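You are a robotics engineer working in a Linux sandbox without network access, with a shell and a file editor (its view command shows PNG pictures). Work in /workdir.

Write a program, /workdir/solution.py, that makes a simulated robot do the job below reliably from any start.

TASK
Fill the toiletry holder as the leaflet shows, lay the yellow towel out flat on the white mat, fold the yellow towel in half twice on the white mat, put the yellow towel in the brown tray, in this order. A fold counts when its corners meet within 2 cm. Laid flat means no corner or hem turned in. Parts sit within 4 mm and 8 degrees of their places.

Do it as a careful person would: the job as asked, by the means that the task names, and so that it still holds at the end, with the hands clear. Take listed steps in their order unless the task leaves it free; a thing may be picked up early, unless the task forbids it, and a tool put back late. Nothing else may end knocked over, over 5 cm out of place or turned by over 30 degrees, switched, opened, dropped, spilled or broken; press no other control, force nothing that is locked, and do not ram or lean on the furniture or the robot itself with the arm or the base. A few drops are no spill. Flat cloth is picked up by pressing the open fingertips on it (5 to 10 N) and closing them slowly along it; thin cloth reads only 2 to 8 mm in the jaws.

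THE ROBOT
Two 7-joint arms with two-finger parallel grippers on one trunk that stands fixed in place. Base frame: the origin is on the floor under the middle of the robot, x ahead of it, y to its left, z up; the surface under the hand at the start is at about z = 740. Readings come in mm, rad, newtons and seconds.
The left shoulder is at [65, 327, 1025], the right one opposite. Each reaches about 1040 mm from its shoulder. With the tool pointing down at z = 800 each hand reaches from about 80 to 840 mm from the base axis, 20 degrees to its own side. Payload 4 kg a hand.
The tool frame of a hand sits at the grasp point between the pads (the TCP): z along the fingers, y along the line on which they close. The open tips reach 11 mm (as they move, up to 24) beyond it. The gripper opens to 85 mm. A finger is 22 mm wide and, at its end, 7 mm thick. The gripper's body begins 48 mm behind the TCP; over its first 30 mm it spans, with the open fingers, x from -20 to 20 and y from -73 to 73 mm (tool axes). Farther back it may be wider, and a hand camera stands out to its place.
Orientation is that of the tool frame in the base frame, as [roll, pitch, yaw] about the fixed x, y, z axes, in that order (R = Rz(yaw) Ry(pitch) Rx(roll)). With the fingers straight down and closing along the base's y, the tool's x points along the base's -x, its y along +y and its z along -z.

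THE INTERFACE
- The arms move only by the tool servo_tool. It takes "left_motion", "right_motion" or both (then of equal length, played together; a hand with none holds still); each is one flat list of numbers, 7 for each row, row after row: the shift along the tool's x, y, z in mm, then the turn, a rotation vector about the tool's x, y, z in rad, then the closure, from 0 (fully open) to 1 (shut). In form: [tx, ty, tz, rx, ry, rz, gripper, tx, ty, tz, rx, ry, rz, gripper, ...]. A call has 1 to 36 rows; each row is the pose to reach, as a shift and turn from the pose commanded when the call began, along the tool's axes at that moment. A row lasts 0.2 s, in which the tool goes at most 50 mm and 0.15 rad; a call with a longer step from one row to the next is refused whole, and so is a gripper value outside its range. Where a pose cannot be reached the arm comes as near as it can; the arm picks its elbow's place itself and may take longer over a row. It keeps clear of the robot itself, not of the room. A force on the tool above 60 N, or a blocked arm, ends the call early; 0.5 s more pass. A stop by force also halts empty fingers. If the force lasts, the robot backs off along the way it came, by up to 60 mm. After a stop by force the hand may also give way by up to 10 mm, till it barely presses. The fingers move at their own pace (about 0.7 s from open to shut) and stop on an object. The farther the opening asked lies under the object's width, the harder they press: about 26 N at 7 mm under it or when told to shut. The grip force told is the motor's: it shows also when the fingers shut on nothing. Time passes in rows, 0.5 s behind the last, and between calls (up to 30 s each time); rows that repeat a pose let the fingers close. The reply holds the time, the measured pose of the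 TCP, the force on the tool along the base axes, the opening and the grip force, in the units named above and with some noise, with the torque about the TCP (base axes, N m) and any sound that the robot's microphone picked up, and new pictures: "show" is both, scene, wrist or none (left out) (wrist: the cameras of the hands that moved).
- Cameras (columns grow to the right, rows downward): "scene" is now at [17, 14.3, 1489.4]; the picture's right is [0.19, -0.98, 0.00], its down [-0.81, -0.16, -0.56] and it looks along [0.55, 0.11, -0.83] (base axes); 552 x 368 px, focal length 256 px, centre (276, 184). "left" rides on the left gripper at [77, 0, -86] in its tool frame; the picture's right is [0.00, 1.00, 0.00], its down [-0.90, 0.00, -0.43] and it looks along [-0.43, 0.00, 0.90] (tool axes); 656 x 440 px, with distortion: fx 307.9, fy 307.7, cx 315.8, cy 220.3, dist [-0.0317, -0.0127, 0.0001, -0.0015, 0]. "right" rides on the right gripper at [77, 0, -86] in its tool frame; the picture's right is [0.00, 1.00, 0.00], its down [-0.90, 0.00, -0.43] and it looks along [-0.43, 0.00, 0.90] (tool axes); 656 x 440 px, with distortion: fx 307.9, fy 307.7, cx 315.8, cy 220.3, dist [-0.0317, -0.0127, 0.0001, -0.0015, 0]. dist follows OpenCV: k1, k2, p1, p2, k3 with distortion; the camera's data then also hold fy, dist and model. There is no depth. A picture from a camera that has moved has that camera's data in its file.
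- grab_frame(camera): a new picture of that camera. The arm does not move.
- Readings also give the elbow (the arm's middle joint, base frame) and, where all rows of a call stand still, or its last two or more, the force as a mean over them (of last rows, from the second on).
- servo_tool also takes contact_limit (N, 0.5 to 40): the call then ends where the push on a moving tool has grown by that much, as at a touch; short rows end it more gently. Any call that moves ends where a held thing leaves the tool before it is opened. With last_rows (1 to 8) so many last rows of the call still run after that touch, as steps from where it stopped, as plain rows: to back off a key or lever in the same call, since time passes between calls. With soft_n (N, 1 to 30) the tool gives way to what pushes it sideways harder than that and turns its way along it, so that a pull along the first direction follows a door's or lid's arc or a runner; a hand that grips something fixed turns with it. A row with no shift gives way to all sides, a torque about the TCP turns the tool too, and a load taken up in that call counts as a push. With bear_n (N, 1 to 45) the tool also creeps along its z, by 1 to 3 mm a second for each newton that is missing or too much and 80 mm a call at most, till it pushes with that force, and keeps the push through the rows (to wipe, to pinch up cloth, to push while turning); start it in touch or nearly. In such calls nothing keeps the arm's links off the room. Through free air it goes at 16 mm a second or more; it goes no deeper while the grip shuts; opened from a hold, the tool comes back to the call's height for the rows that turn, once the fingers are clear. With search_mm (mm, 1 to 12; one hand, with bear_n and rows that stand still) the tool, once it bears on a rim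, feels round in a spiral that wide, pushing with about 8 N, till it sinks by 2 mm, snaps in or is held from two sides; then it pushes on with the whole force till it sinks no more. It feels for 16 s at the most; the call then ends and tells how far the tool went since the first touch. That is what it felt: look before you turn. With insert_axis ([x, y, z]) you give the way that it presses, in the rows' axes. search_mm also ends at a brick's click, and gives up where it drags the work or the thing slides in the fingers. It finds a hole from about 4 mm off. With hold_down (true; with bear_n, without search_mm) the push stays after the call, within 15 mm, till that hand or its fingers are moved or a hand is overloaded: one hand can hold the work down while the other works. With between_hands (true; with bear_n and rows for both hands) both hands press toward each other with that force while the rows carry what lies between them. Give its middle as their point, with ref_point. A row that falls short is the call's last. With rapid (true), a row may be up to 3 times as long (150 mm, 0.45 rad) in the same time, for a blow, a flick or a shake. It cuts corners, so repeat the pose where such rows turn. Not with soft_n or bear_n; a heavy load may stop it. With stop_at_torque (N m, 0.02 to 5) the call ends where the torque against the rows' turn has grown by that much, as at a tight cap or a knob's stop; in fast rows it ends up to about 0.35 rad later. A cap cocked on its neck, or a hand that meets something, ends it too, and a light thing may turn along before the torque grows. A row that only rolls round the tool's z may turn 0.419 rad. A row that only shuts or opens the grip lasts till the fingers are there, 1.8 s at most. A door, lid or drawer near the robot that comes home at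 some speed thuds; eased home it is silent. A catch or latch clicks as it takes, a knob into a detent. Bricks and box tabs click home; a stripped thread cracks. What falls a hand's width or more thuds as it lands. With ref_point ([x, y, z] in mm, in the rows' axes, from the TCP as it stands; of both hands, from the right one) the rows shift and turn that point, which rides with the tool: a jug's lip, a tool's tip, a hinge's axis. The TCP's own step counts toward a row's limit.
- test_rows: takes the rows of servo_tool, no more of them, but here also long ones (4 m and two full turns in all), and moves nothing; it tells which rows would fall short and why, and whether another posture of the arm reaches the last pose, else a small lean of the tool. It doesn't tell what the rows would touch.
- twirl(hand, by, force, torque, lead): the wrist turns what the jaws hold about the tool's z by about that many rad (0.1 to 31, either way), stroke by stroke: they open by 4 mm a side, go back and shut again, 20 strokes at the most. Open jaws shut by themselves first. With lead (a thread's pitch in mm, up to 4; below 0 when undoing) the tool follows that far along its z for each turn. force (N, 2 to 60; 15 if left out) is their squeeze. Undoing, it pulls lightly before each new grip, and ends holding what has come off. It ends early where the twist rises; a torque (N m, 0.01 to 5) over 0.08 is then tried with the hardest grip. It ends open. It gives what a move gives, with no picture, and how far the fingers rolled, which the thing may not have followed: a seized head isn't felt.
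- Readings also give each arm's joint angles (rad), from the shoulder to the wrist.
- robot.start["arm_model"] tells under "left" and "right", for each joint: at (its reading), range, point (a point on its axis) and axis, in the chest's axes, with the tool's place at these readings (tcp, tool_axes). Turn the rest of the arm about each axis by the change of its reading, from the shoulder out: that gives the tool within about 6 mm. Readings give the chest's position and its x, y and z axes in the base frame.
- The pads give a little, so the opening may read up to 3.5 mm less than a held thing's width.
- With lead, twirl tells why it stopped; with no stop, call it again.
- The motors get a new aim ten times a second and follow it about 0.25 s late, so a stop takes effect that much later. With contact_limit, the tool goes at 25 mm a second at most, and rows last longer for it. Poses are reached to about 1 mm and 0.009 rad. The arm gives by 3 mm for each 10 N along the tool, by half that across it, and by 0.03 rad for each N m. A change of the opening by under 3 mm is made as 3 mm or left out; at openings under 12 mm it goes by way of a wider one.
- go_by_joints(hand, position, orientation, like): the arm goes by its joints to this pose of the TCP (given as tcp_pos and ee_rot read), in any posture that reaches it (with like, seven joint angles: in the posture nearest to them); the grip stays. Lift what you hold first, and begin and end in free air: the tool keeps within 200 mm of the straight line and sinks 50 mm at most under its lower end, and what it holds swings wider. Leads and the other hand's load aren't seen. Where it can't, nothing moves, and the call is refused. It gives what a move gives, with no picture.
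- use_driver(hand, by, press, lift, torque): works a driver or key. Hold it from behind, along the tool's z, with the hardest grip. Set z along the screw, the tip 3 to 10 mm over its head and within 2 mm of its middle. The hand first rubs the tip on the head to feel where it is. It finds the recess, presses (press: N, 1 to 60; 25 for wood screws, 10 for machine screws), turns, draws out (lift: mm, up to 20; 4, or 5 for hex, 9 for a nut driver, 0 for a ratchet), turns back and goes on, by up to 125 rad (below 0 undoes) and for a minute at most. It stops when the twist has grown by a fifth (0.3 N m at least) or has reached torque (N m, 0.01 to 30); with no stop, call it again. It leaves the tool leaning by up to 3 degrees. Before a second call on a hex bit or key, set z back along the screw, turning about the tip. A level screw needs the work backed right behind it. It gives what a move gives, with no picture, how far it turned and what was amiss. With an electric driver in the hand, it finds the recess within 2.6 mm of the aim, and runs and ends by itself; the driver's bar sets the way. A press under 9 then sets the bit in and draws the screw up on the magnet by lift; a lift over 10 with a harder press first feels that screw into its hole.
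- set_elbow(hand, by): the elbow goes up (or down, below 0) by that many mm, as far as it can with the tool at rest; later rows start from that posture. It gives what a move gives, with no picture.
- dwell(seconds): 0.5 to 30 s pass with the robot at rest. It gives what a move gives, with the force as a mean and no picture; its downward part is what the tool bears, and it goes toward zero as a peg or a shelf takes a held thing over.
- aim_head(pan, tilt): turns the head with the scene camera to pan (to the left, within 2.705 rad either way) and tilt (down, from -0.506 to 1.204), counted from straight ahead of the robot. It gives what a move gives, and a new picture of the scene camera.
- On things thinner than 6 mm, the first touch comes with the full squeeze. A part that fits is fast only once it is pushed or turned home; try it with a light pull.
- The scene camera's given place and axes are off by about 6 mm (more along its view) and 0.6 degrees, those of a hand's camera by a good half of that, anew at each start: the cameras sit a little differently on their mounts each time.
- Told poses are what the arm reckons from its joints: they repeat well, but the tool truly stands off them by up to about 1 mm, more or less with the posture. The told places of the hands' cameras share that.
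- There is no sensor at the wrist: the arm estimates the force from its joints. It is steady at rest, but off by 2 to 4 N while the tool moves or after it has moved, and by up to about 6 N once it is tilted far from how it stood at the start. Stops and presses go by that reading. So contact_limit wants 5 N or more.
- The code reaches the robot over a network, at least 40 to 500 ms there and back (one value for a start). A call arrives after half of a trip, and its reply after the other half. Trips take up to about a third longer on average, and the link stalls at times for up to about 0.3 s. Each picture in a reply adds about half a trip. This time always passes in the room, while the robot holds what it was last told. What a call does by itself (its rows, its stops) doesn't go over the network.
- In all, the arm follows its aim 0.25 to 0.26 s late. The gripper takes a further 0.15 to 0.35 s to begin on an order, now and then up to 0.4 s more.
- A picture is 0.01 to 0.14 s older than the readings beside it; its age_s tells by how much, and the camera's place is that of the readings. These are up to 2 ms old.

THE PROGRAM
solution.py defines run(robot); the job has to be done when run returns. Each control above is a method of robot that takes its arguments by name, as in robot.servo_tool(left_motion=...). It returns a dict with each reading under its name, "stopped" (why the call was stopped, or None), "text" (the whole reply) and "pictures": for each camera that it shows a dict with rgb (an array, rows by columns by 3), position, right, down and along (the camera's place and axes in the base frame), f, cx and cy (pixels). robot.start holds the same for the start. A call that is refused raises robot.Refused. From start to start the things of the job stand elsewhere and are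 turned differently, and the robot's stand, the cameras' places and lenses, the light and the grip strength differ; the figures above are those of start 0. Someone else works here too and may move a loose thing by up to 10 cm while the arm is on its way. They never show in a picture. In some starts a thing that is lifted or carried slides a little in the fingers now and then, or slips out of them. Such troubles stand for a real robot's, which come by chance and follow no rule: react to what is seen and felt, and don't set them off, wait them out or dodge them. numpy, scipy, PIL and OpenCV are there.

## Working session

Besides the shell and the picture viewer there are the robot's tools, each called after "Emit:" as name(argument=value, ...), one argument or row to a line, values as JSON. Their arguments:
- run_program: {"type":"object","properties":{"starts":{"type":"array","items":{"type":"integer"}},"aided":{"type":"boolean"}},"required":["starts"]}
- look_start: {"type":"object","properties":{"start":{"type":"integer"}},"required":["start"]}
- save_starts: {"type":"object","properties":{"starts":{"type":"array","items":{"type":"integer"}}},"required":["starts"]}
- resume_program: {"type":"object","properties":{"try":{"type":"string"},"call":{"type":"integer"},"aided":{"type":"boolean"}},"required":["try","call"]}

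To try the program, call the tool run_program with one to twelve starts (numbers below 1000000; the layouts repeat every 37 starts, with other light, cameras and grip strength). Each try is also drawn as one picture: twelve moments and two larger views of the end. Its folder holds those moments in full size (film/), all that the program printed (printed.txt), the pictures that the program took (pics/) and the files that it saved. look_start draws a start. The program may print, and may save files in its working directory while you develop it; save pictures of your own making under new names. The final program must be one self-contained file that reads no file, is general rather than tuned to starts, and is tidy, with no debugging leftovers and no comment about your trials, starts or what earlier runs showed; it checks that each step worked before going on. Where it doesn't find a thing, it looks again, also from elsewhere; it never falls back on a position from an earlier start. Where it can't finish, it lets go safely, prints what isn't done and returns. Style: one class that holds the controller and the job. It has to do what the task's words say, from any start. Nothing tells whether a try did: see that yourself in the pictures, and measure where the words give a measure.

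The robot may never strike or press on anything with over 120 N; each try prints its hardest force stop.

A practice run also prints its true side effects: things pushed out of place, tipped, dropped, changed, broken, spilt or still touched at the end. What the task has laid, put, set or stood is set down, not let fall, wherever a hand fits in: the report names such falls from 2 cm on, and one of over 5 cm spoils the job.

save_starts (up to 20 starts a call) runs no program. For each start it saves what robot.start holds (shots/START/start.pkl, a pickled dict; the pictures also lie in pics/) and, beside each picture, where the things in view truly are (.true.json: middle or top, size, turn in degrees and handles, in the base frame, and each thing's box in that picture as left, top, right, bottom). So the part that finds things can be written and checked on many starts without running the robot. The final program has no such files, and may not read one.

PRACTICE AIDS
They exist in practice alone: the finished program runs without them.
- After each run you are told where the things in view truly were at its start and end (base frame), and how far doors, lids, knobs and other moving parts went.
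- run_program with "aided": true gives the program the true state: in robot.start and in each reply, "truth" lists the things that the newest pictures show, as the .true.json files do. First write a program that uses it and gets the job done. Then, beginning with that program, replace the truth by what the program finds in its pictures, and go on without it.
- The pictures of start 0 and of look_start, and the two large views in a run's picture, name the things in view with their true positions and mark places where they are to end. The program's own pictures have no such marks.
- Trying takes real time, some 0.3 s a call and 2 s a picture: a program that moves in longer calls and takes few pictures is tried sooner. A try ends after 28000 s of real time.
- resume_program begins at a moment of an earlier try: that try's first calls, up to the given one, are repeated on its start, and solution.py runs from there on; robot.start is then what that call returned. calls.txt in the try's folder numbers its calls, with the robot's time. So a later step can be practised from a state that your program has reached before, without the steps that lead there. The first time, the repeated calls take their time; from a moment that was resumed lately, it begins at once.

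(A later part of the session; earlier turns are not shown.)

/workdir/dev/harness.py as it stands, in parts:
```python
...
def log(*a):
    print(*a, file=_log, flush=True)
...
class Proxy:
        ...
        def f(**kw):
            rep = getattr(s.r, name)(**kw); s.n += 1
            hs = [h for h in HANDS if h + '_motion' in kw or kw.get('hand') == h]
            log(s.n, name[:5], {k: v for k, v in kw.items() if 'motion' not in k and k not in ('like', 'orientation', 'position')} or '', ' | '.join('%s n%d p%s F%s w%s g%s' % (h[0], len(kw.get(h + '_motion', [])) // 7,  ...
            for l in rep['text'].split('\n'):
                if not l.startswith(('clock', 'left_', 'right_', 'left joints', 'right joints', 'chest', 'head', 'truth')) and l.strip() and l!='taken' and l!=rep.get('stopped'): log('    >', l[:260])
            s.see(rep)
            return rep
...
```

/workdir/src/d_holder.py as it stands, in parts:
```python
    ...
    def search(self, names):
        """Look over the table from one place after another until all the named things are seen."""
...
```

```bash
cd /workdir && sed -n 176,208p runs/029_start1/log.txt | cut -c1-330; ls runs/029_start1/pics | tr '\n' ' '; cat dev/v.py
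```

```text
  . is_seated [<left 57>, blue] -> True
  . best_grip [purple, {[640.3 339.1 783. ] yaw 0.4 tilt 0.0 score 0.69 support 0.90}] -> [640.3 339.1 808.   90.    0.    0.   42. ]
58 servo  l n16 p[639.8, 262.7, 924.6] F[0.7, 0.3, 1.1] w41.5 g0.0  128.4 177
59 grab_ {'camera': 'left'}   None 179
  . fit [[<left 59>], purple, {[641.3 340.5 783. ] yaw 0.0 tilt 0.0 score 0.93}] -> {[641.2 341.2 783. ] yaw 1.5 tilt 0.0 score 0.93 support 1.00}
  . fit [[<left 59>], purple, {[618.8 346.5 756. ] yaw 168.0 tilt 90.0 score 0.37}] -> {[618.5 344.7 756. ] yaw -36.7 tilt 90.0 score 0.37 support 0.10}
  . find [<left 59>, purple, [640.3 339.1 783. ]] -> {[641.2 341.2 783. ] yaw 1.5 tilt 0.0 score 0.93 support 1.00}
  . best_grip [purple, {[641.2 341.2 783. ] yaw 1.5 tilt 0.0 score 0.93 support 1.00}] -> [641.2 341.2 808.   90.    0.    0.   42. ]
60 servo  l n5 p[641.5, 341.8, 873.3] F[0.3, -1.4, 0.6] w41.5 g0.0  130.6 181
61 grab_ {'camera': 'left'}   None 182
  . fit [[<left 61>], purple, {[641.2 341.2 783. ] yaw 1.5 tilt 0.0 score 0.93 support 1.00}, [5, 5, 0.30, 0.10, 0.10, 5]] -> {[641.  340.1 783. ] yaw 1.5 tilt 0.0 score 0.93 support 0.74}
  . fit [[<left 59>, <left 61>], purple, {[641.2 341.2 783. ] yaw 1.5 tilt 0.0 score 0.93 support 1.00}, [5, 5, 1, 0.10, 0.10, 5], [3, 2.50]] -> {[641.1 341.1 783.9] yaw 2.4 tilt 0.0 score 0.93 support 0.81}
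62 servo {'contact_limit': 8} l n10 p[641.3, 341.3, 833.4] F[0.2, -0.2, -0.7] w41.5 g0.0  133.5 185
63 servo  l n3 p[641.3, 341.3, 833.6] F[0.3, -0.1, -0.3] w23.6 g28.4  135.2 187
  . take [purple] -> None
64 servo  l n10 p[486.0, 482.7, 946.1] F[-0.1, -0.7, -1.4] w23.6 g28.4  137.8 190
      TRUE purple hand cream bottle [486.0, 484.0, 896.0] -27.0 0
65 grab_ {'camera': 'left'}   None 192
  . fit [[<left 65>], purple, {[486.3 482.6 896.4] yaw 9.5 tilt 0.2 }, [0.40, 0.40, 0.40, 0.20, 0.20, 0.20], [4, 2.50], [[-0.1  1.   0. ] [ 1.   0.1 -0. ] [-0.   0.  -1. ]]] -> {[486.1 482.3 896.4] yaw 9.5 tilt 0.2 support 0.71}
  . fit [[<left 65>], purple, {[486.3 482.6 896.4] yaw 9.5 tilt 0.2 }, [4, 0.40, 4, 0.20, 6, 0.20], [24, 14, 7, 4, 2.50], [[-0.1  1.   0. ] [ 1.   0.1 -0. ] [-0.   0.  -1. ]]] -> {[486.6 478.2 894.9] yaw 9.4 tilt 5.7 support 0.82}
  . fit [[<left 65>], holder, {[514.6 428.6 754.1] yaw -90.3 tilt 0.2 score 0.82 support 0.60}, [5, 5, 0.10, 0.05, 0.05, 3], [5, 3, 2.50]] -> {[515.4 427.6 754.1] yaw -90.4 tilt 0.2 score 0.82 support 0.36}
  . fit [[<left 65>], holder, {[518.2 426.  754. ] yaw -88.0 tilt 0.0 score 0.33}] -> {[515.3 427.7 753.9] yaw -90.4 tilt 0.0 score 0.33 support 0.36}
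  . find [<left 65>, holder, [514.6 428.6 754.1], 220] -> None
66 servo  l n6 p[559.9, 459.8, 1113.6] F[0.4, -0.9, -2.0] w23.6 g28.1  140.5 196
      TRUE purple hand cream bottle [560.0, 461.0, 1063.0] -34.0 0
67 grab_ {'camera': 'left'}   None 197
  . fit [[<left 67>], holder, {[516.  426.8 754. ] yaw -92.0 tilt 0.0 score 0.59}] -> {[514.7 427.5 750.7] yaw -90.5 tilt 0.0 score 0.59 support 0.80}
  . find [<left 67>, holder] -> {[514.7 427.5 750.7] yaw -90.5 tilt 0.0 score 0.59 support 0.80}
  . track_holder [<left 65>] -> True
68 servo  l n12 p[486.6, 481.1, 876.1] F[0.3, -1.6, -0.9] w23.6 g28.9  144.9 203
      TRUE purple hand cream bottle [486.0, 487.0, 826.0] -27.0 6
69 grab_ {'camera': 'left'}   None 205
      TRUE purple hand cream bottle [485.0, 487.0, 826.0] -27.0 6
000_left.json 000_left.png 000_right.json 000_right.png 000_scene.json 000_scene.png 007_left.json 007_left.png 010_left.json 010_left.png 012_left.json 012_left.png 015_left.json 015_left.png 017_left.json 017_left.png 020_left.json 020_left.png 025_left.json 025_left.png 027_left.json 027_left.png 033_left.json 033_left.png 036_left.json 036_left.png 038_left.json 038_left.png 043_left.json 043_left.png 045_left.json 045_left.png 053_left.json 053_left.png 056_left.json 056_left.png 058_left.json 058_left.png 063_left.json 063_left.png 065_left.json 065_left.png 071_left.json 071_left.png 074_left.json 074_left.png 076_left.json 076_left.png 081_left.json 081_left.png 083_left.json 083_left.png 086_left.json 086_left.png 088_left.json 088_left.png 098_left.json 098_left.png 100_left.json 100_left.png 102_left.json 102_left.png 107_left.json 107_left.png 109_left.json 109_left.png 115_left.json 115_left.png 117_left.json 117_left.png 119_left.json 119_left.png 124_left.json 124_left.png 126_left.json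 126_left.png 132_left.json 132_left.png 134_left.json 134_left.png 135_left.json 135_left.png 136_left.json 136_left.png import sys,numpy as np
from PIL import Image,ImageDraw
# usage: v.py out cols scale rot files...
out,cols,sc,rot=sys.argv[1],int(sys.argv[2]),float(sys.argv[3]),int(sys.argv[4])
ims=[]
for f in sys.argv[5:]:
    i=Image.open(f).convert('RGB')
    if rot and 'scene' not in f: i=i.rotate(rot)
    i=i.resize((int(i.width*sc),int(i.height*sc)),Image.BICUBIC); ImageDraw.Draw(i).text((3,3),'/'.join(f.split('/')[-3:]),fill=(255,0,0)); ims.append(i)
w=max(i.width for i in ims);h=max(i.height for i in ims)
M=Image.new('RGB',(w*cols,h*((len(ims)+cols-1)//cols)))
for k,i in enumerate(ims): M.paste(i,((k%cols)*w,(k//cols)*h))
M.save(out)
```

```bash
cd /workdir && cat > dev/pic.py <<'E'
import sys,re,os
def pics(run):
    ns=[(int(l.split()[0]),re.search(r"'camera': '(\w+)'",l).group(1)) for l in open(f'/workdir/runs/{run}/log.txt') if re.match(r'\d+ grab_',l)]
    fs=sorted(f for f in os.listdir(f'/workdir/runs/{run}/pics') if f.endswith('.png') and not f.startswith('000'))
    fs=fs[len(fs)-len(ns):]
    return {n:f'/workdir/runs/{run}/pics/{f}' for (n,c),f in zip(ns,fs)}
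if __name__=='__main__':
    P=pics(sys.argv[1]); print(' '.join(P[int(a)] for a in sys.argv[2:]) if sys.argv[2:] else P)
E
python3 dev/v.py /tmp/a.png 2 1 0 $(python3 dev/pic.py 029_start1 34 36 65 69); head -c 600 runs/029_start1/calls.txt
```

```text
1 12.3 s go_by_joints
2 16.5 s go_by_joints
3 18.0 s servo_tool
4 19.8 s servo_tool
5 19.9 s grab_frame
6 30.6 s servo_tool
7 30.6 s grab_frame
8 34.0 s servo_tool
9 34.1 s grab_frame
10 37.5 s servo_tool
11 37.5 s grab_frame
12 42.2 s servo_tool
13 42.3 s grab_frame
14 44.4 s servo_tool
15 44.5 s grab_frame
16 47.4 s servo_tool
17 49.2 s servo_tool
18 51.1 s servo_tool
19 51.2 s grab_frame
20 53.0 s servo_tool
21 53.1 s grab_frame
22 55.2 s servo_tool
23 58.3 s servo_tool
24 59.9 s servo_tool
25 61.2 s servo_tool
26 61.3 s grab_frame
27 65.2 s servo_tool
28 65.3 s grab_frame
29 67.0 s servo_t
```

View /tmp/a.png

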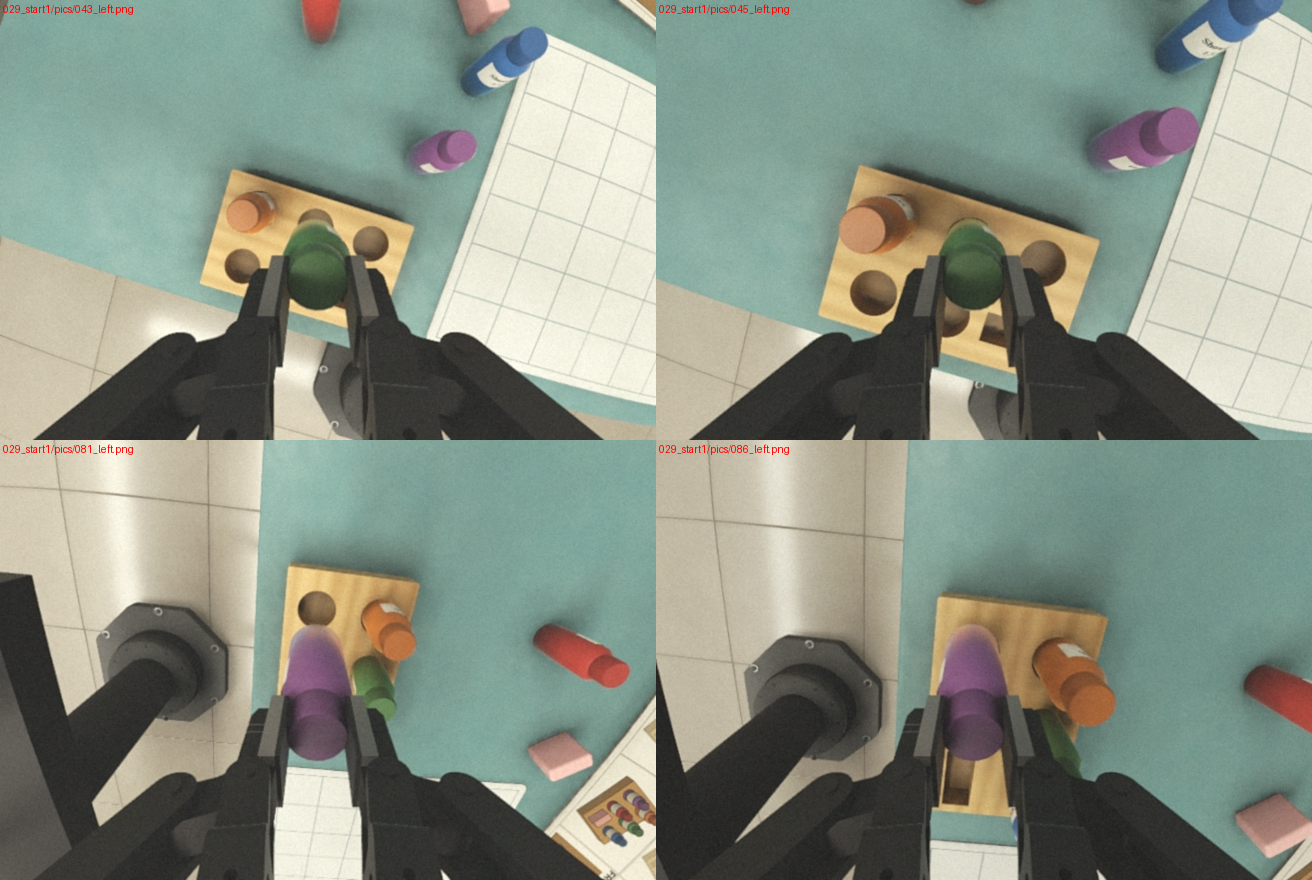

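```bash
cd /workdir && grep -n "take \[blue\]" runs/029_start27/log.txt; awk '/is_seated .*blue/{f=1} f' runs/029_start27/log.txt | cut -c1-230 | head -60
```

```text
143:  . take [blue] -> None
  . is_seated [<left 57>, blue] -> True
  . best_grip [purple, {[904.5 355.2 783. ] yaw -0.2 tilt 0.0 score 0.82 support 0.83}] -> [904.5 355.2 811.    1.7  32.    1.   42. ]
58 servo  l n17 p[884.7, 354.7, 897.0] F[-2.1, 0.0, -0.1] w41.6 g0.0  136.4 194
59 grab_ {'camera': 'left'}   None 195
  . fit [[<left 59>], purple, {[898.7 356.1 783. ] yaw 0.0 tilt 0.0 score 0.92}] -> {[899.4 356.  783. ] yaw -1.1 tilt 0.0 score 0.92 support 0.93}
  . fit [[<left 59>], purple, {[894.2 368.1 756. ] yaw 108.0 tilt 90.0 score 0.37}] -> {[894.1 368.1 756. ] yaw -27.0 tilt 90.0 score 0.37 support 0.17}
  . find [<left 59>, purple, [904.5 355.2 783. ]] -> {[899.4 356.  783. ] yaw -1.1 tilt 0.0 score 0.92 support 0.93}
  . best_grip [purple, {[899.4 356.  783. ] yaw -1.1 tilt 0.0 score 0.92 support 0.93}] -> [899.4 356.  811.    1.8  32.    1.   42. ]
60 servo  l n3 p[886.8, 356.0, 873.6] F[-2.2, -0.1, 0.3] w41.6 g0.0  138.3 198
61 grab_ {'camera': 'left'}   None 199
  . fit [[<left 61>], purple, {[899.4 356.  783. ] yaw -1.1 tilt 0.0 score 0.92 support 0.93}, [5, 5, 0.30, 0.10, 0.10, 5]] -> {[899.2 356.2 783. ] yaw -1.2 tilt 0.0 score 0.92 support 0.88}
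  . fit [[<left 59>, <left 61>], purple, {[899.4 356.  783. ] yaw -1.1 tilt 0.0 score 0.92 support 0.93}, [5, 5, 1, 0.10, 0.10, 5], [3, 2.50]] -> {[899.3 356.1 783.1] yaw -1.4 tilt 0.0 score 0.92 support 0.90}
62 servo {'contact_limit': 8} l n11 p[886.7, 355.0, 830.8] F[-2.6, 1.1, -0.1] w41.6 g0.0  141.7 202
63 servo  l n3 p[886.7, 355.0, 831.0] F[-2.7, 1.1, 0.3] w24.0 g40.4  143.5 205
      TRUE purple hand cream bottle [899.0, 356.0, 783.0] 113.0 0
  . take [purple] -> None
64 servo  l n14 p[869.2, 353.3, 946.5] F[-3.0, 0.6, -0.8] w12.8 g0.1 row 4 (left hand): the held thing left the tool; the comman 145.1 208
      TRUE purple hand cream bottle [958.0, 371.0, 756.0] 104.0 90
  ! insert [] a move ended early: stopped in row 4 (left hand): the held thing left the tool; the commanded pose is now the measured one
65 servo  l n3 p[869.2, 353.2, 946.4] F[-2.8, 0.6, -1.0] w41.6 g0.0  146.9 210
66 servo  l n2 p[869.2, 353.2, 946.4] F[-2.9, 0.5, -1.0] w41.6 g0.0  147.9 211
67 servo  l n15 p[550.0, 193.9, 973.9] F[-0.6, 0.8, 0.4] w41.6 g0.1  151.6 214
68 grab_ {'camera': 'left'}   None 215
  . fit [[<left 68>], holder, {[550.3 271.8 755. ] yaw -65.3 tilt 0.5 score 0.65 support 0.72}, [5, 5, 0.10, 0.05, 0.05, 3], [5, 3, 2.50]] -> {[550.5 271.9 755. ] yaw -65.1 tilt 0.5 score 0.65 support 0.98}
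  . fit [[<left 68>], holder, {[550.5 271.9 755. ] yaw -65.1 tilt 0.5 score 0.65 support 0.98}, [5, 5, 1, 0.70, 0.70, 3], [4, 2.50]] -> {[550.5 271.8 754.7] yaw -65.1 tilt 0.5 score 0.65 support 0.97}
  . track_holder [<left 68>] -> True
  . fit [[<left 68>], purple, {[502.3 309.4 791.2] yaw -65.1 tilt 0.5 }, [4, 4, 1, 2, 2, 4]] -> {[502.3 309.4 791.2] yaw -65.1 tilt 0.5 support 0.00}
  . is_seated [<left 68>, purple] -> False
  . best_grip [purple, {[899.4 356.  783. ] yaw -1.1 tilt 0.0 score 0.92 support 0.93}] -> [899.4 356.  811.    1.8  32.    1.   42. ]
69 servo  l n17 p[879.5, 357.2, 895.2] F[-3.3, 0.0, 0.8] w41.6 g0.0  156.3 220
70 grab_ {'camera': 'left'}   None 222
  . fit [[<left 70>], purple, {[935.8 363.4 783. ] yaw 0.0 tilt 0.0 score 0.67}] -> {[940.7 365.2 783. ] yaw -4.2 tilt 0.0 score 0.67 support 0.15}
  . fit [[<left 70>], purple, {[959.8 369.4 756. ] yaw 12.0 tilt 90.0 score 0.91}] -> {[959.3 369.5 756. ] yaw -168.0 tilt 90.0 score 0.91 support 0.61}
  . find [<left 70>, purple, [899.4 356.  783. ]] -> {[959.3 369.5 756. ] yaw -168.0 tilt 90.0 score 0.91 support 0.61}
71 servo  l n17 p[943.7, 292.7, 918.4] F[-4.2, 0.9, 1.0] w84.8 g0.2  160.9 227
      TRUE toiletry leaflet [977.0, 95.0, 873.0] -89.0 0
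72 grab_ {'camera': 'left'}   None 228
  . fit [[<left 72>], purple, {[934.2 364.5 783. ] yaw 0.0 tilt 0.0 score 0.61}] -> {[938.8 364.1 783. ] yaw 0.4 tilt 0.0 score 0.61 support 0.18}
  . fit [[<left 72>], purple, {[958.2 369.  756. ] yaw 12.0 tilt 90.0 score 0.87}] -> {[958.9 369.5 756. ] yaw -157.0 tilt 90.0 score 0.87 support 0.61}
  . find [<left 72>, purple, [959.3 369.5 756. ]] -> {[958.9 369.5 756. ] yaw -157.0 tilt 90.0 score 0.87 support 0.61}
  ! best_grip [purple, {[958.9 369.5 756. ] yaw -157.0 tilt 90.0 score 0.87 support 0.61}] the hand cannot get at the purple
  ! take [purple] the hand cannot get at the purple
73 servo  l n3 p[943.7, 293.0, 918.6] F[-4.0, 1.0, 0.4] w84.8 g0.0  162.8 230
74 servo  l n3 p[943.8, 293.3, 943.4] F[-3.9, -0.2, 0.2] w84.8 g0.0  164.0 231
75 servo  l n12 p[550.7, 194.2, 973.7] F[0.8, 0.5, 0.0] w84.8 g0.0  167.1 234
76 grab_ {'camera': 'left'}   None 235
  . fit [[<left 76>], holder, {[550.5 271.8 754.7] yaw -65.1 tilt 0.5 score 0.65 support 0.97}, [5, 5, 0.10, 0.05, 0.05, 3], [5, 3, 2.50]] -> {[550.5 271.9 754.6] yaw -65.2 tilt 0.5 score 0.65 support 0.98}
  . track_holder [<left 76>] -> True
  . fit [[<left 76>], purple, {[502.3 309.4 791.2] yaw -65.2 tilt 0.5 }, [4, 4, 1, 2, 2, 4]] -> {[502.3 309.4 791.2] yaw -65.2 tilt 0.5 support 0.00}
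  . is_seated [<left 76>, purple] -> False
77 servo  l n13 p[943.9, 293.1, 918.0] F[-3.2, 1.1, 0.2] w84.8 g0.1  170.8 239
78 grab_ {'camera': 'left'}   None 240
  . fit [[<left 78>], purple, {[934.3 365.9 783. ] yaw 0.0 tilt 0.0 score 0.61}] -> {[943.  365.1 783. ] yaw 5.0 tilt 0.0 score 0.61 support 0.20}
  . fit [[<left 78>], purple, {[958.3 368.9 756. ] yaw 12.0 tilt 90.0 score 0.89}] -> {[959.  369.5 756. ] yaw -161.0 tilt 90.0 score 0.89 support 0.63}
  . find [<left 78>, purple, [958.9 369.5 756. ]] -> {[959.  369.5 756. ] yaw -161.0 tilt 90.0 score 0.89 support 0.63}
  ! best_grip [purple, {[959.  369.5 756. ] yaw -161.0 tilt 90.0 score 0.89 support 0.63}] the hand cannot get at the purple
  ! take [purple] the hand cannot get at the purple
79 servo  l n3 p[943.7, 292.9, 918.0] F[-3.2, 1.0, 0.2] w84.8 g0.1  172.7 242
80 servo  l n3 p[943.3, 293.1, 942.8] F[-3.9, 1.1, 0.2] w84.8 g0.1  173.9 244
81 servo  l n12 p[550.2, 193.5, 973.4] F[0.1, 0.4, -1.3] w84.8 g0.1  176.9 246
```

View /workdir/runs/029_start27/film.png

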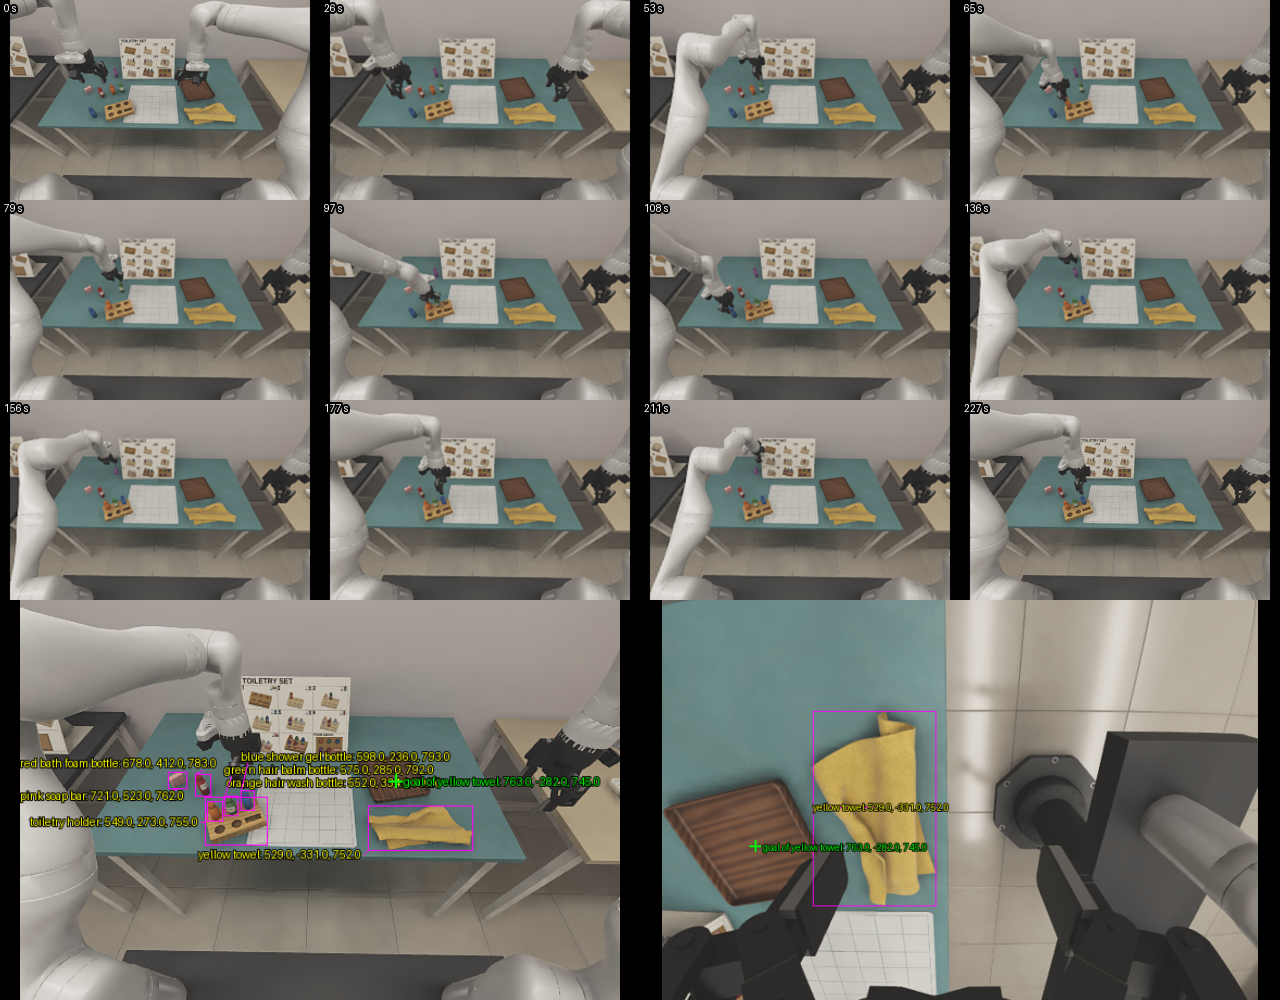

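```bash
cd /workdir && f(){ sed -E 's/, \[\[.*\]\]\] ->/ ->/; s/\[[0-9., ]+\], \[[0-9., ]+\]\]? ->/->/' | cut -c1-220; }; echo ---2; awk '/is_seated .*blue/{f=1} f' runs/029_start2/log.txt | f | head -24; echo ---10;  grep -B4 -m2 "has moved" runs/029_start10/log.txt | f; grep -B4 -m1 "blue has moved" runs/029_start10/log.txt | f; echo ---29;  awk '/take \[purple/{f=1} f' runs/029_start29/log.txt | f | head -50
```

```text
---2
  . is_seated [<left 57>, blue] -> True
  . best_grip [purple, {[571.2 564.9 783. ] yaw -0.0 tilt 0.0 score 0.89 support 1.00}] -> [571.2 564.9 808.   90.    0.    0.   42. ]
58 servo  l n8 p[571.8, 488.0, 924.7] F[-1.8, -0.4, -0.6] w40.6 g0.1  121.2 184
59 grab_ {'camera': 'left'}   None 185
  . fit [[<left 59>], purple, {[574.3 561.  783. ] yaw 0.0 tilt 0.0 score 0.94}] -> {[574.4 560.6 783. ] yaw 0.3 tilt 0.0 score 0.94 support 1.00}
  . fit [[<left 59>], purple, {[572.8 558.  756. ] yaw 48.0 tilt 90.0 score 0.37}] -> {[565.7 550.7 756. ] yaw -135.5 tilt 90.0 score 0.37 support 0.20}
  . find [<left 59>, purple, [571.2 564.9 783. ]] -> {[574.4 560.6 783. ] yaw 0.3 tilt 0.0 score 0.94 support 1.00}
  . best_grip [purple, {[574.4 560.6 783. ] yaw 0.3 tilt 0.0 score 0.94 support 1.00}] -> [574.4 560.6 808.   90.    0.    0.   42. ]
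60 servo  l n4 p[574.0, 561.0, 874.3] F[-1.6, -1.0, 0.5] w40.6 g0.0  123.3 187
61 grab_ {'camera': 'left'}   None 188
  . fit [[<left 61>], purple, {[574.4 560.6 783. ] yaw 0.3 tilt 0.0 score 0.94 support 1.00}, [5, 5, 0.30, 0.10, 0.10, 5]] -> {[574.6 560.  783. ] yaw 0.9 tilt 0.0 score 0.94 support 0.71}
  . fit [[<left 59>, <left 61>], purple, {[574.4 560.6 783. ] yaw 0.3 tilt 0.0 score 0.94 support 1.00}, -> {[574.5 560.5 783.4] yaw 0.1 tilt 0.0 score 0.94 support 0.83}
62 servo {'contact_limit': 8} l n10 p[574.8, 560.1, 831.8] F[-0.6, -1.2, 0.4] w40.6 g0.0  126.4 191
63 servo  l n3 p[574.9, 560.1, 832.0] F[-1.5, -0.3, 1.8] w24.2 g21.2  128.2 193
      TRUE purple hand cream bottle [575.0, 561.0, 783.0] -25.0 0
  . take [purple] -> None
64 servo  l n9 p[387.4, 467.5, 943.4] F[-1.2, -0.5, -0.5] w24.2 g21.1  130.7 198
      TRUE purple hand cream bottle [388.0, 468.0, 894.0] -25.0 0
65 grab_ {'camera': 'left'}   None 199
      TRUE purple hand cream bottle [388.0, 469.0, 894.0] -25.0 0
  . fit [[<left 65>], purple, {[387.3 468.  894.8] yaw 0.1 tilt 0.3 }, -> {[386.9 467.  894.9] yaw 0.1 tilt 0.3 support 0.71}
  . fit [[<left 65>], purple, {[387.3 468.  894.8] yaw 0.1 tilt 0.3 }, -> {[386.7 464.7 893.5] yaw 0.1 tilt 2.4 support 0.70}
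  . fit [[<left 65>], holder, {[405.1 411.5 754. ] yaw -100.4 tilt 0.0 score 0.56 support 0.77}, -> {[406.  411.5 754. ] yaw -100.3 tilt 0.0 score 0.56 support 0.34}
  . fit [[<left 65>], holder, {[408.  409.2 754. ] yaw -100.0 tilt 0.0 score 0.34}] -> {[406.  411.2 752.3] yaw -100.4 tilt 0.0 score 0.34 support 0.35}
---10
  . best_grip [orange, {[675.7 465.6 783. ] yaw -0.8 tilt 0.0 score 0.93 support 1.00}] -> [675.7 465.6 808.   90.    0.    0.   42. ]
14 servo  l n5 p[674.4, 465.4, 874.6] F[-1.0, 0.3, 1.8] w42.0 g0.1  46.0 66
15 grab_ {'camera': 'left'}   None 67
  . fit [[<left 15>], orange, {[675.7 465.6 783. ] yaw -0.8 tilt 0.0 score 0.93 support 1.00}, [5, 5, 0.30, 0.10, 0.10, 5]] -> {[670.6 466.7 783. ] yaw -0.6 tilt 0.0 score 0.93 support 0.73}
  ! take [orange] the orange has moved
--
  . best_grip [orange, {[675.8 466.4 783. ] yaw -0.2 tilt 0.0 score 0.92 support 1.00}] -> [675.8 466.4 808.   90.    0.    0.   42. ]
22 servo  l n5 p[675.9, 466.2, 873.7] F[0.4, 0.0, 1.0] w42.0 g0.0  56.6 79
23 grab_ {'camera': 'left'}   None 80
  . fit [[<left 23>], orange, {[675.8 466.4 783. ] yaw -0.2 tilt 0.0 score 0.92 support 1.00}, [5, 5, 0.30, 0.10, 0.10, 5]] -> {[670.4 467.1 783. ] yaw -0.1 tilt 0.0 score 0.92 support 0.74}
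  ! take [orange] the orange has moved
  . best_grip [blue, {[406.2 411.6 783. ] yaw -0.8 tilt 0.0 score 0.94 support 1.00}] -> [406.2 411.6 808.   90.    0.    0.   42. ]
78 servo  l n5 p[406.9, 412.2, 874.2] F[-0.3, 1.4, 0.9] w42.0 g0.0  135.3 199
79 grab_ {'camera': 'left'}   None 200
  . fit [[<left 79>], blue, {[406.2 411.6 783. ] yaw -0.8 tilt 0.0 score 0.94 support 1.00}, [5, 5, 0.30, 0.10, 0.10, 5]] -> {[400.8 412.6 783. ] yaw -1.3 tilt 0.0 score 0.94 support 0.72}
  ! take [blue] the blue has moved
---29
  . take [purple] -> None
63 servo  l n9 p[505.7, 384.6, 945.6] F[0.8, -2.0, 0.6] w23.9 g45.4  140.0 198
      TRUE purple hand cream bottle [506.0, 385.0, 897.0] -155.0 0
64 grab_ {'camera': 'left'}   None 199
      TRUE purple hand cream bottle [506.0, 384.0, 896.0] -155.0 0
  . fit [[<left 64>], purple, {[506.4 384.7 895.8] yaw 1.4 tilt 0.4 }, -> {[505.4 383.5 895.8] yaw 1.4 tilt 0.4 support 0.41}
  . fit [[<left 64>], purple, {[506.4 384.7 895.8] yaw 1.4 tilt 0.4 }, -> {[505.6 380.4 905.6] yaw 1.3 tilt 19.5 support 0.51}
  . fit [[<left 64>], holder, {[526.  328.5 754.4] yaw -98.7 tilt 0.1 score 0.77 support 0.62}, -> {[525.6 326.  754.4] yaw -98.9 tilt 0.1 score 0.77 support 0.32}
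  . fit [[<left 64>], holder, {[526.2 325.2 754. ] yaw -100.0 tilt 0.0 score 0.33}] -> {[525.7 325.9 754.1] yaw -98.9 tilt 0.0 score 0.33 support 0.33}
  . find [<left 64>, holder, [526.  328.5 754.4], 220] -> None
65 servo  l n6 p[559.0, 459.8, 1114.4] F[0.5, -1.1, -0.8] w23.9 g44.4  143.6 206
      TRUE purple hand cream bottle [559.0, 460.0, 1065.0] -156.0 0
66 grab_ {'camera': 'left'}   None 207
  . fit [[<left 66>], holder, {[526.5 327.8 754. ] yaw -100.0 tilt 0.0 score 0.36}] -> {[526.3 328.9 754. ] yaw -98.6 tilt 0.0 score 0.36 support 0.60}
  . find [<left 66>, holder] -> {[526.3 328.9 754. ] yaw -98.6 tilt 0.0 score 0.36 support 0.60}
67 servo  l n6 p[521.1, 600.6, 1114.2] F[0.5, -2.2, -1.4] w23.9 g44.5  147.6 213
      TRUE purple hand cream bottle [521.0, 601.0, 1065.0] 173.0 0
68 grab_ {'camera': 'left'}   None 215
  . fit [[<left 68>], holder, {[525.4 328.1 754. ] yaw -100.0 tilt 0.0 score 0.48}] -> {[526.4 329.1 754. ] yaw -98.8 tilt 0.0 score 0.48 support 0.46}
  . find [<left 68>, holder] -> {[526.4 329.1 754. ] yaw -98.8 tilt 0.0 score 0.48 support 0.46}
69 servo  l n9 p[600.0, 279.3, 1114.0] F[0.7, -1.7, -1.3] w23.9 g44.8  152.3 223
      TRUE purple hand cream bottle [600.0, 279.0, 1065.0] -157.0 0
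70 grab_ {'camera': 'left'}   None 225
  . fit [[<left 70>], holder, {[526.7 327.5 754. ] yaw -100.0 tilt 0.0 score 0.67}] -> {[525.9 328.9 753.9] yaw -98.7 tilt 0.0 score 0.67 support 0.84}
  . find [<left 70>, holder] -> {[525.9 328.9 753.9] yaw -98.7 tilt 0.0 score 0.67 support 0.84}
  . track_holder [<left 64>] -> True
71 servo  l n13 p[504.2, 387.0, 877.1] F[0.2, -1.3, 0.1] w23.9 g44.6  157.5 232
      TRUE purple hand cream bottle [505.0, 387.0, 828.0] -155.0 1
72 grab_ {'camera': 'left'}   None 234
      TRUE purple hand cream bottle [505.0, 387.0, 829.0] -155.0 1
  . fit [[<left 72>], purple, {[505.1 387.1 827.3] yaw 1.5 tilt 0.2 }, -> {[504.5 385.8 827.3] yaw 1.5 tilt 0.1 support 0.42}
  . fit [[<left 72>], purple, {[505.1 387.1 827.3] yaw 1.5 tilt 0.2 }, -> {[504.7 382.9 838. ] yaw 1.3 tilt 20.1 support 0.54}
  . fit [[<left 72>], holder, {[525.9 328.9 753.9] yaw -98.7 tilt 0.0 score 0.67 support 0.84}, -> {[527.2 328.2 753.9] yaw -98.8 tilt 0.0 score 0.67 support 0.36}
  . fit [[<left 72>], holder, {[527.1 324.  754. ] yaw -100.0 tilt 0.0 score 0.34}] -> {[526.  324.1 754. ] yaw -98.7 tilt 2.1 score 0.34 support 0.39}
  . find [<left 72>, holder, [525.9 328.9 753.9], 220] -> None
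73 servo  l n8 p[559.4, 459.4, 1114.5] F[-0.7, -1.6, -1.4] w23.9 g44.6  161.6 241
      TRUE purple hand cream bottle [559.0, 459.0, 1065.0] -156.0 0
74 grab_ {'camera': 'left'}   None 242
  . fit [[<left 74>], holder, {[526.3 328.6 754. ] yaw -96.0 tilt 0.0 score 0.35}] -> {[526.4 328.7 754. ] yaw -98.6 tilt 0.0 score 0.35 support 0.58}
  . find [<left 74>, holder] -> {[526.4 328.7 754. ] yaw -98.6 tilt 0.0 score 0.35 support 0.58}
75 servo  l n6 p[520.4, 600.4, 1113.6] F[1.0, -1.8, -0.2] w23.9 g44.2  165.4 248
      TRUE purple hand cream bottle [520.0, 601.0, 1065.0] 173.0 0
76 grab_ {'camera': 'left'}   None 249
  . fit [[<left 76>], holder, {[527.3 327.8 754. ] yaw -100.0 tilt 0.0 score 0.48}] -> {[526.7 329.1 754. ] yaw -98.8 tilt 0.0 score 0.48 support 0.50}
  . find [<left 76>, holder] -> {[526.7 329.1 754. ] yaw -98.8 tilt 0.0 score 0.48 support 0.50}
77 servo  l n9 p[600.6, 279.5, 1115.4] F[-1.1, -0.4, -0.2] w23.9 g44.6  169.9 257
      TRUE purple hand cream bottle [601.0, 279.0, 1066.0] -157.0 0
78 grab_ {'camera': 'left'}   None 259
  . fit [[<left 78>], holder, {[526.4 327.5 754. ] yaw -100.0 tilt 0.0 score 0.67}] -> {[525.9 328.7 753.9] yaw -98.7 tilt 0.0 score 0.67 support 0.84}
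  . find [<left 78>, holder] -> {[525.9 328.7 753.9] yaw -98.7 tilt 0.0 score 0.67 support 0.84}
```

```bash
cd /workdir && f(){ sed -E 's/, \[\[.*\]\]\] ->/ ->/; s/\[[0-9., ]+\], \[[0-9., ]+\]\]? ->/->/' | cut -c1-220; }; echo ---2; grep -B14 -A3 -m1 "passed its limit" runs/029_start2/log.txt | f;  tail -qn1 runs/029_start*/log.txt; grep -m3 -B3 "\[20, 12, 6\]" runs/029_start10/log.txt | f;  grep "6, 3, 2.50" runs/029_start*/log.txt | f
```

```text
---2
68 servo  l n7 p[384.0, 467.2, 944.7] F[-1.8, -0.7, -0.2] w24.2 g21.1  137.7 213
      TRUE purple hand cream bottle [384.0, 468.0, 896.0] -26.0 0
69 grab_ {'camera': 'left'}   None 215
  . fit [[<left 69>], purple, {[383.7 467.6 896.1] yaw -0.9 tilt 0.0 }, -> {[383.  466.6 896.2] yaw -0.9 tilt 0.0 support 0.62}
  . fit [[<left 69>], purple, {[383.7 467.6 896.1] yaw -0.9 tilt 0.0 }, -> {[382.9 465.1 896.7] yaw -0.8 tilt 3.9 support 0.57}
  . fit [[<left 69>], holder, {[401.7 409.3 754. ] yaw -100.6 tilt 0.0 score 0.62 support 0.70}, -> {[405.6 411.4 754. ] yaw -100.5 tilt 0.0 score 0.62 support 0.34}
  . fit [[<left 69>], holder, {[407.6 407.6 754. ] yaw -100.0 tilt 0.0 score 0.35}] -> {[405.6 411.2 752.7] yaw -100.4 tilt 0.0 score 0.35 support 0.33}
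  . find [<left 69>, holder, [401.7 409.3 754. ], 220] -> None
70 servo  l n7 p[560.0, 460.9, 1114.0] F[-1.5, -0.4, -1.1] w24.2 g21.1  140.8 220
      TRUE purple hand cream bottle [560.0, 462.0, 1065.0] -25.0 0
71 grab_ {'camera': 'left'}   None 222
  . fit [[<left 71>], holder, {[405.7 410.9 754. ] yaw -100.0 tilt 0.0 score 0.63}] -> {[401.2 409.2 745.7] yaw -100.7 tilt 0.0 score 0.63 support 0.73}
  . find [<left 71>, holder] -> {[401.2 409.2 745.7] yaw -100.7 tilt 0.0 score 0.63 support 0.73}
  . track_holder [<left 69>] -> True
72 servo  l n14 p[410.8, 474.2, 917.6] F[-0.4, 0.0, 0.0] w25.0 g21.2 row 14 (left hand): the force on the tool passed its limit  145.5 229
    > stops so far: 1, the hardest at 74 N
      TRUE orange hair wash bottle [444.0, 459.0, 791.0] 17.0 0
      TRUE blue shower gel bottle [424.0, 353.0, 791.0] 11.0 0
mount {'left': [-0.21, 1.57, 1.5, 0.34, 0.1, 0.05], 'right': [0.0, 0.0, 0.0, 0.0, 0.0, 0.0], 'scene': [0.0, 0.0, 0.0, 0.0, 0.0, 0.0]}
mount {'left': [4.71, 0.79, -1.57, 0.04, -1.45, 3.53], 'right': [0.0, 0.0, 0.0, 0.0, 0.0, 0.0], 'scene': [0.0, 0.0, 0.0, 0.0, 0.0, 0.0]}
mount {'left': [0.29, 3.0, 3.72, 0.07, 0.09, -0.09], 'right': [0.0, 0.0, 0.0, 0.0, 0.0, 0.0], 'scene': [0.0, 0.0, 0.0, 0.0, 0.0, 0.0]}
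mount {'left': [3.7, 0.17, 4.72, -0.18, 0.02, -0.03], 'right': [0.0, 0.0, 0.0, 0.0, 0.0, 0.0], 'scene': [0.0, 0.0, 0.0, 0.0, 0.0, 0.0]}
mount {'left': [1.03, 0.03, 6.49, -0.2, 0.04, -0.08], 'right': [0.0, 0.0, 0.0, 0.0, 0.0, 0.0], 'scene': [0.0, 0.0, 0.0, 0.0, 0.0, 0.0]}
mount {'left': [-0.48, 0.84, 11.86, -0.04, -0.23, -0.05], 'right': [0.0, 0.0, 0.0, 0.0, 0.0, 0.0], 'scene': [0.0, 0.0, 0.0, 0.0, 0.0, 0.0]}
mount {'left': [2.56, 3.4, -0.44, -0.1, 0.09, 0.02], 'right': [0.0, 0.0, 0.0, 0.0, 0.0, 0.0], 'scene': [0.0, 0.0, 0.0, 0.0, 0.0, 0.0]}
mount {'left': [0.24, 4.44, -0.24, 0.42, 0.14, 0.03], 'right': [0.0, 0.0, 0.0, 0.0, 0.0, 0.0], 'scene': [0.0, 0.0, 0.0, 0.0, 0.0, 0.0]}
  . find [<left 9>, holder, [517.4 342.3 754. ]] -> {[517.8 342.7 753.9] yaw -84.5 tilt 0.8 score 0.84 support 0.88}
  . fit [[<left 11>], holder, {[517.1 341.1 754. ] yaw -84.0 tilt 0.0 score 0.85}] -> {[517.9 341.9 753.4] yaw -84.5 tilt 1.0 score 0.85 support 0.99}
  . find [<left 11>, holder, [517.4 342.3 754. ]] -> {[517.9 341.9 753.4] yaw -84.5 tilt 1.0 score 0.85 support 0.99}
  . fit [[<left 7>, <left 9>, <left 11>], holder, {[517.9 341.9 755.7] yaw -84.5 tilt 1.0 score 0.85 support 0.99}, -> {[518.2 342.2 755.7] yaw -85.3 tilt 0.9 score 0.85 support 0.95}
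runs/029_start1/log.txt:  . fit [[<left 7>, <left 9>, <left 11>], holder, {[518.2 421.6 754.4] yaw -89.9 tilt 0.2 score 0.82 support 0.96}, -> {[518.2 421.6 754.4] yaw -89.8 tilt 0.2 score 0.82 support 0.96}
runs/029_start10/log.txt:  . fit [[<left 7>, <left 9>, <left 11>], holder, {[518.2 342.2 755.5] yaw -85.3 tilt 0.9 score 0.85 support 0.95}, -> {[518.2 342.2 755.5] yaw -88.3 tilt 0.9 score 0.85 support 0.95}
runs/029_start16/log.txt:  . fit [[<left 7>, <left 9>, <left 11>], holder, {[432.6 344.4 755.6] yaw -166.0 tilt 1.4 score 0.83 support 0.91}, -> {[432.6 344.4 755.6] yaw -166.0 tilt 1.3 score 0.83 support 0.90}
runs/029_start2/log.txt:  . fit [[<left 7>, <left 9>, <left 11>], holder, {[403.4 401.4 754.2] yaw -100.6 tilt 0.1 score 0.84 support 0.95}, -> {[403.4 401.3 754.2] yaw -100.6 tilt 0.1 score 0.84 support 0.94}
runs/029_start27/log.txt:  . fit [[<left 7>, <left 9>, <left 11>], holder, {[549.1 260.7 755.3] yaw -68.3 tilt 0.8 score 0.83 support 0.93}, -> {[549.1 260.7 755.3] yaw -68.3 tilt 0.8 score 0.83 support 0.93}
runs/029_start29/log.txt:  . fit [[<left 7>, <left 9>, <left 11>], holder, {[526.1 328.5 754.2] yaw -99.0 tilt 0.2 score 0.77 support 0.96}, -> {[526.1 328.5 754.2] yaw -99.1 tilt 0.2 score 0.77 support 0.96}
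runs/029_start3/log.txt:  . fit [[<left 7>, <left 9>, <left 11>], holder, {[473.6 494.2 754.2] yaw -98.0 tilt 0.2 score 0.81 support 0.96}, -> {[473.6 494.2 754.2] yaw -98.0 tilt 0.1 score 0.81 support 0.96}
runs/029_start6/log.txt:  . fit [[<left 9>, <left 11>, <left 13>], holder, {[610.9 236.8 755.8] yaw 3.4 tilt 1.6 score 0.72 support 0.85}, -> {[610.9 236.8 755.8] yaw 3.4 tilt 1.6 score 0.72 support 0.85}
```

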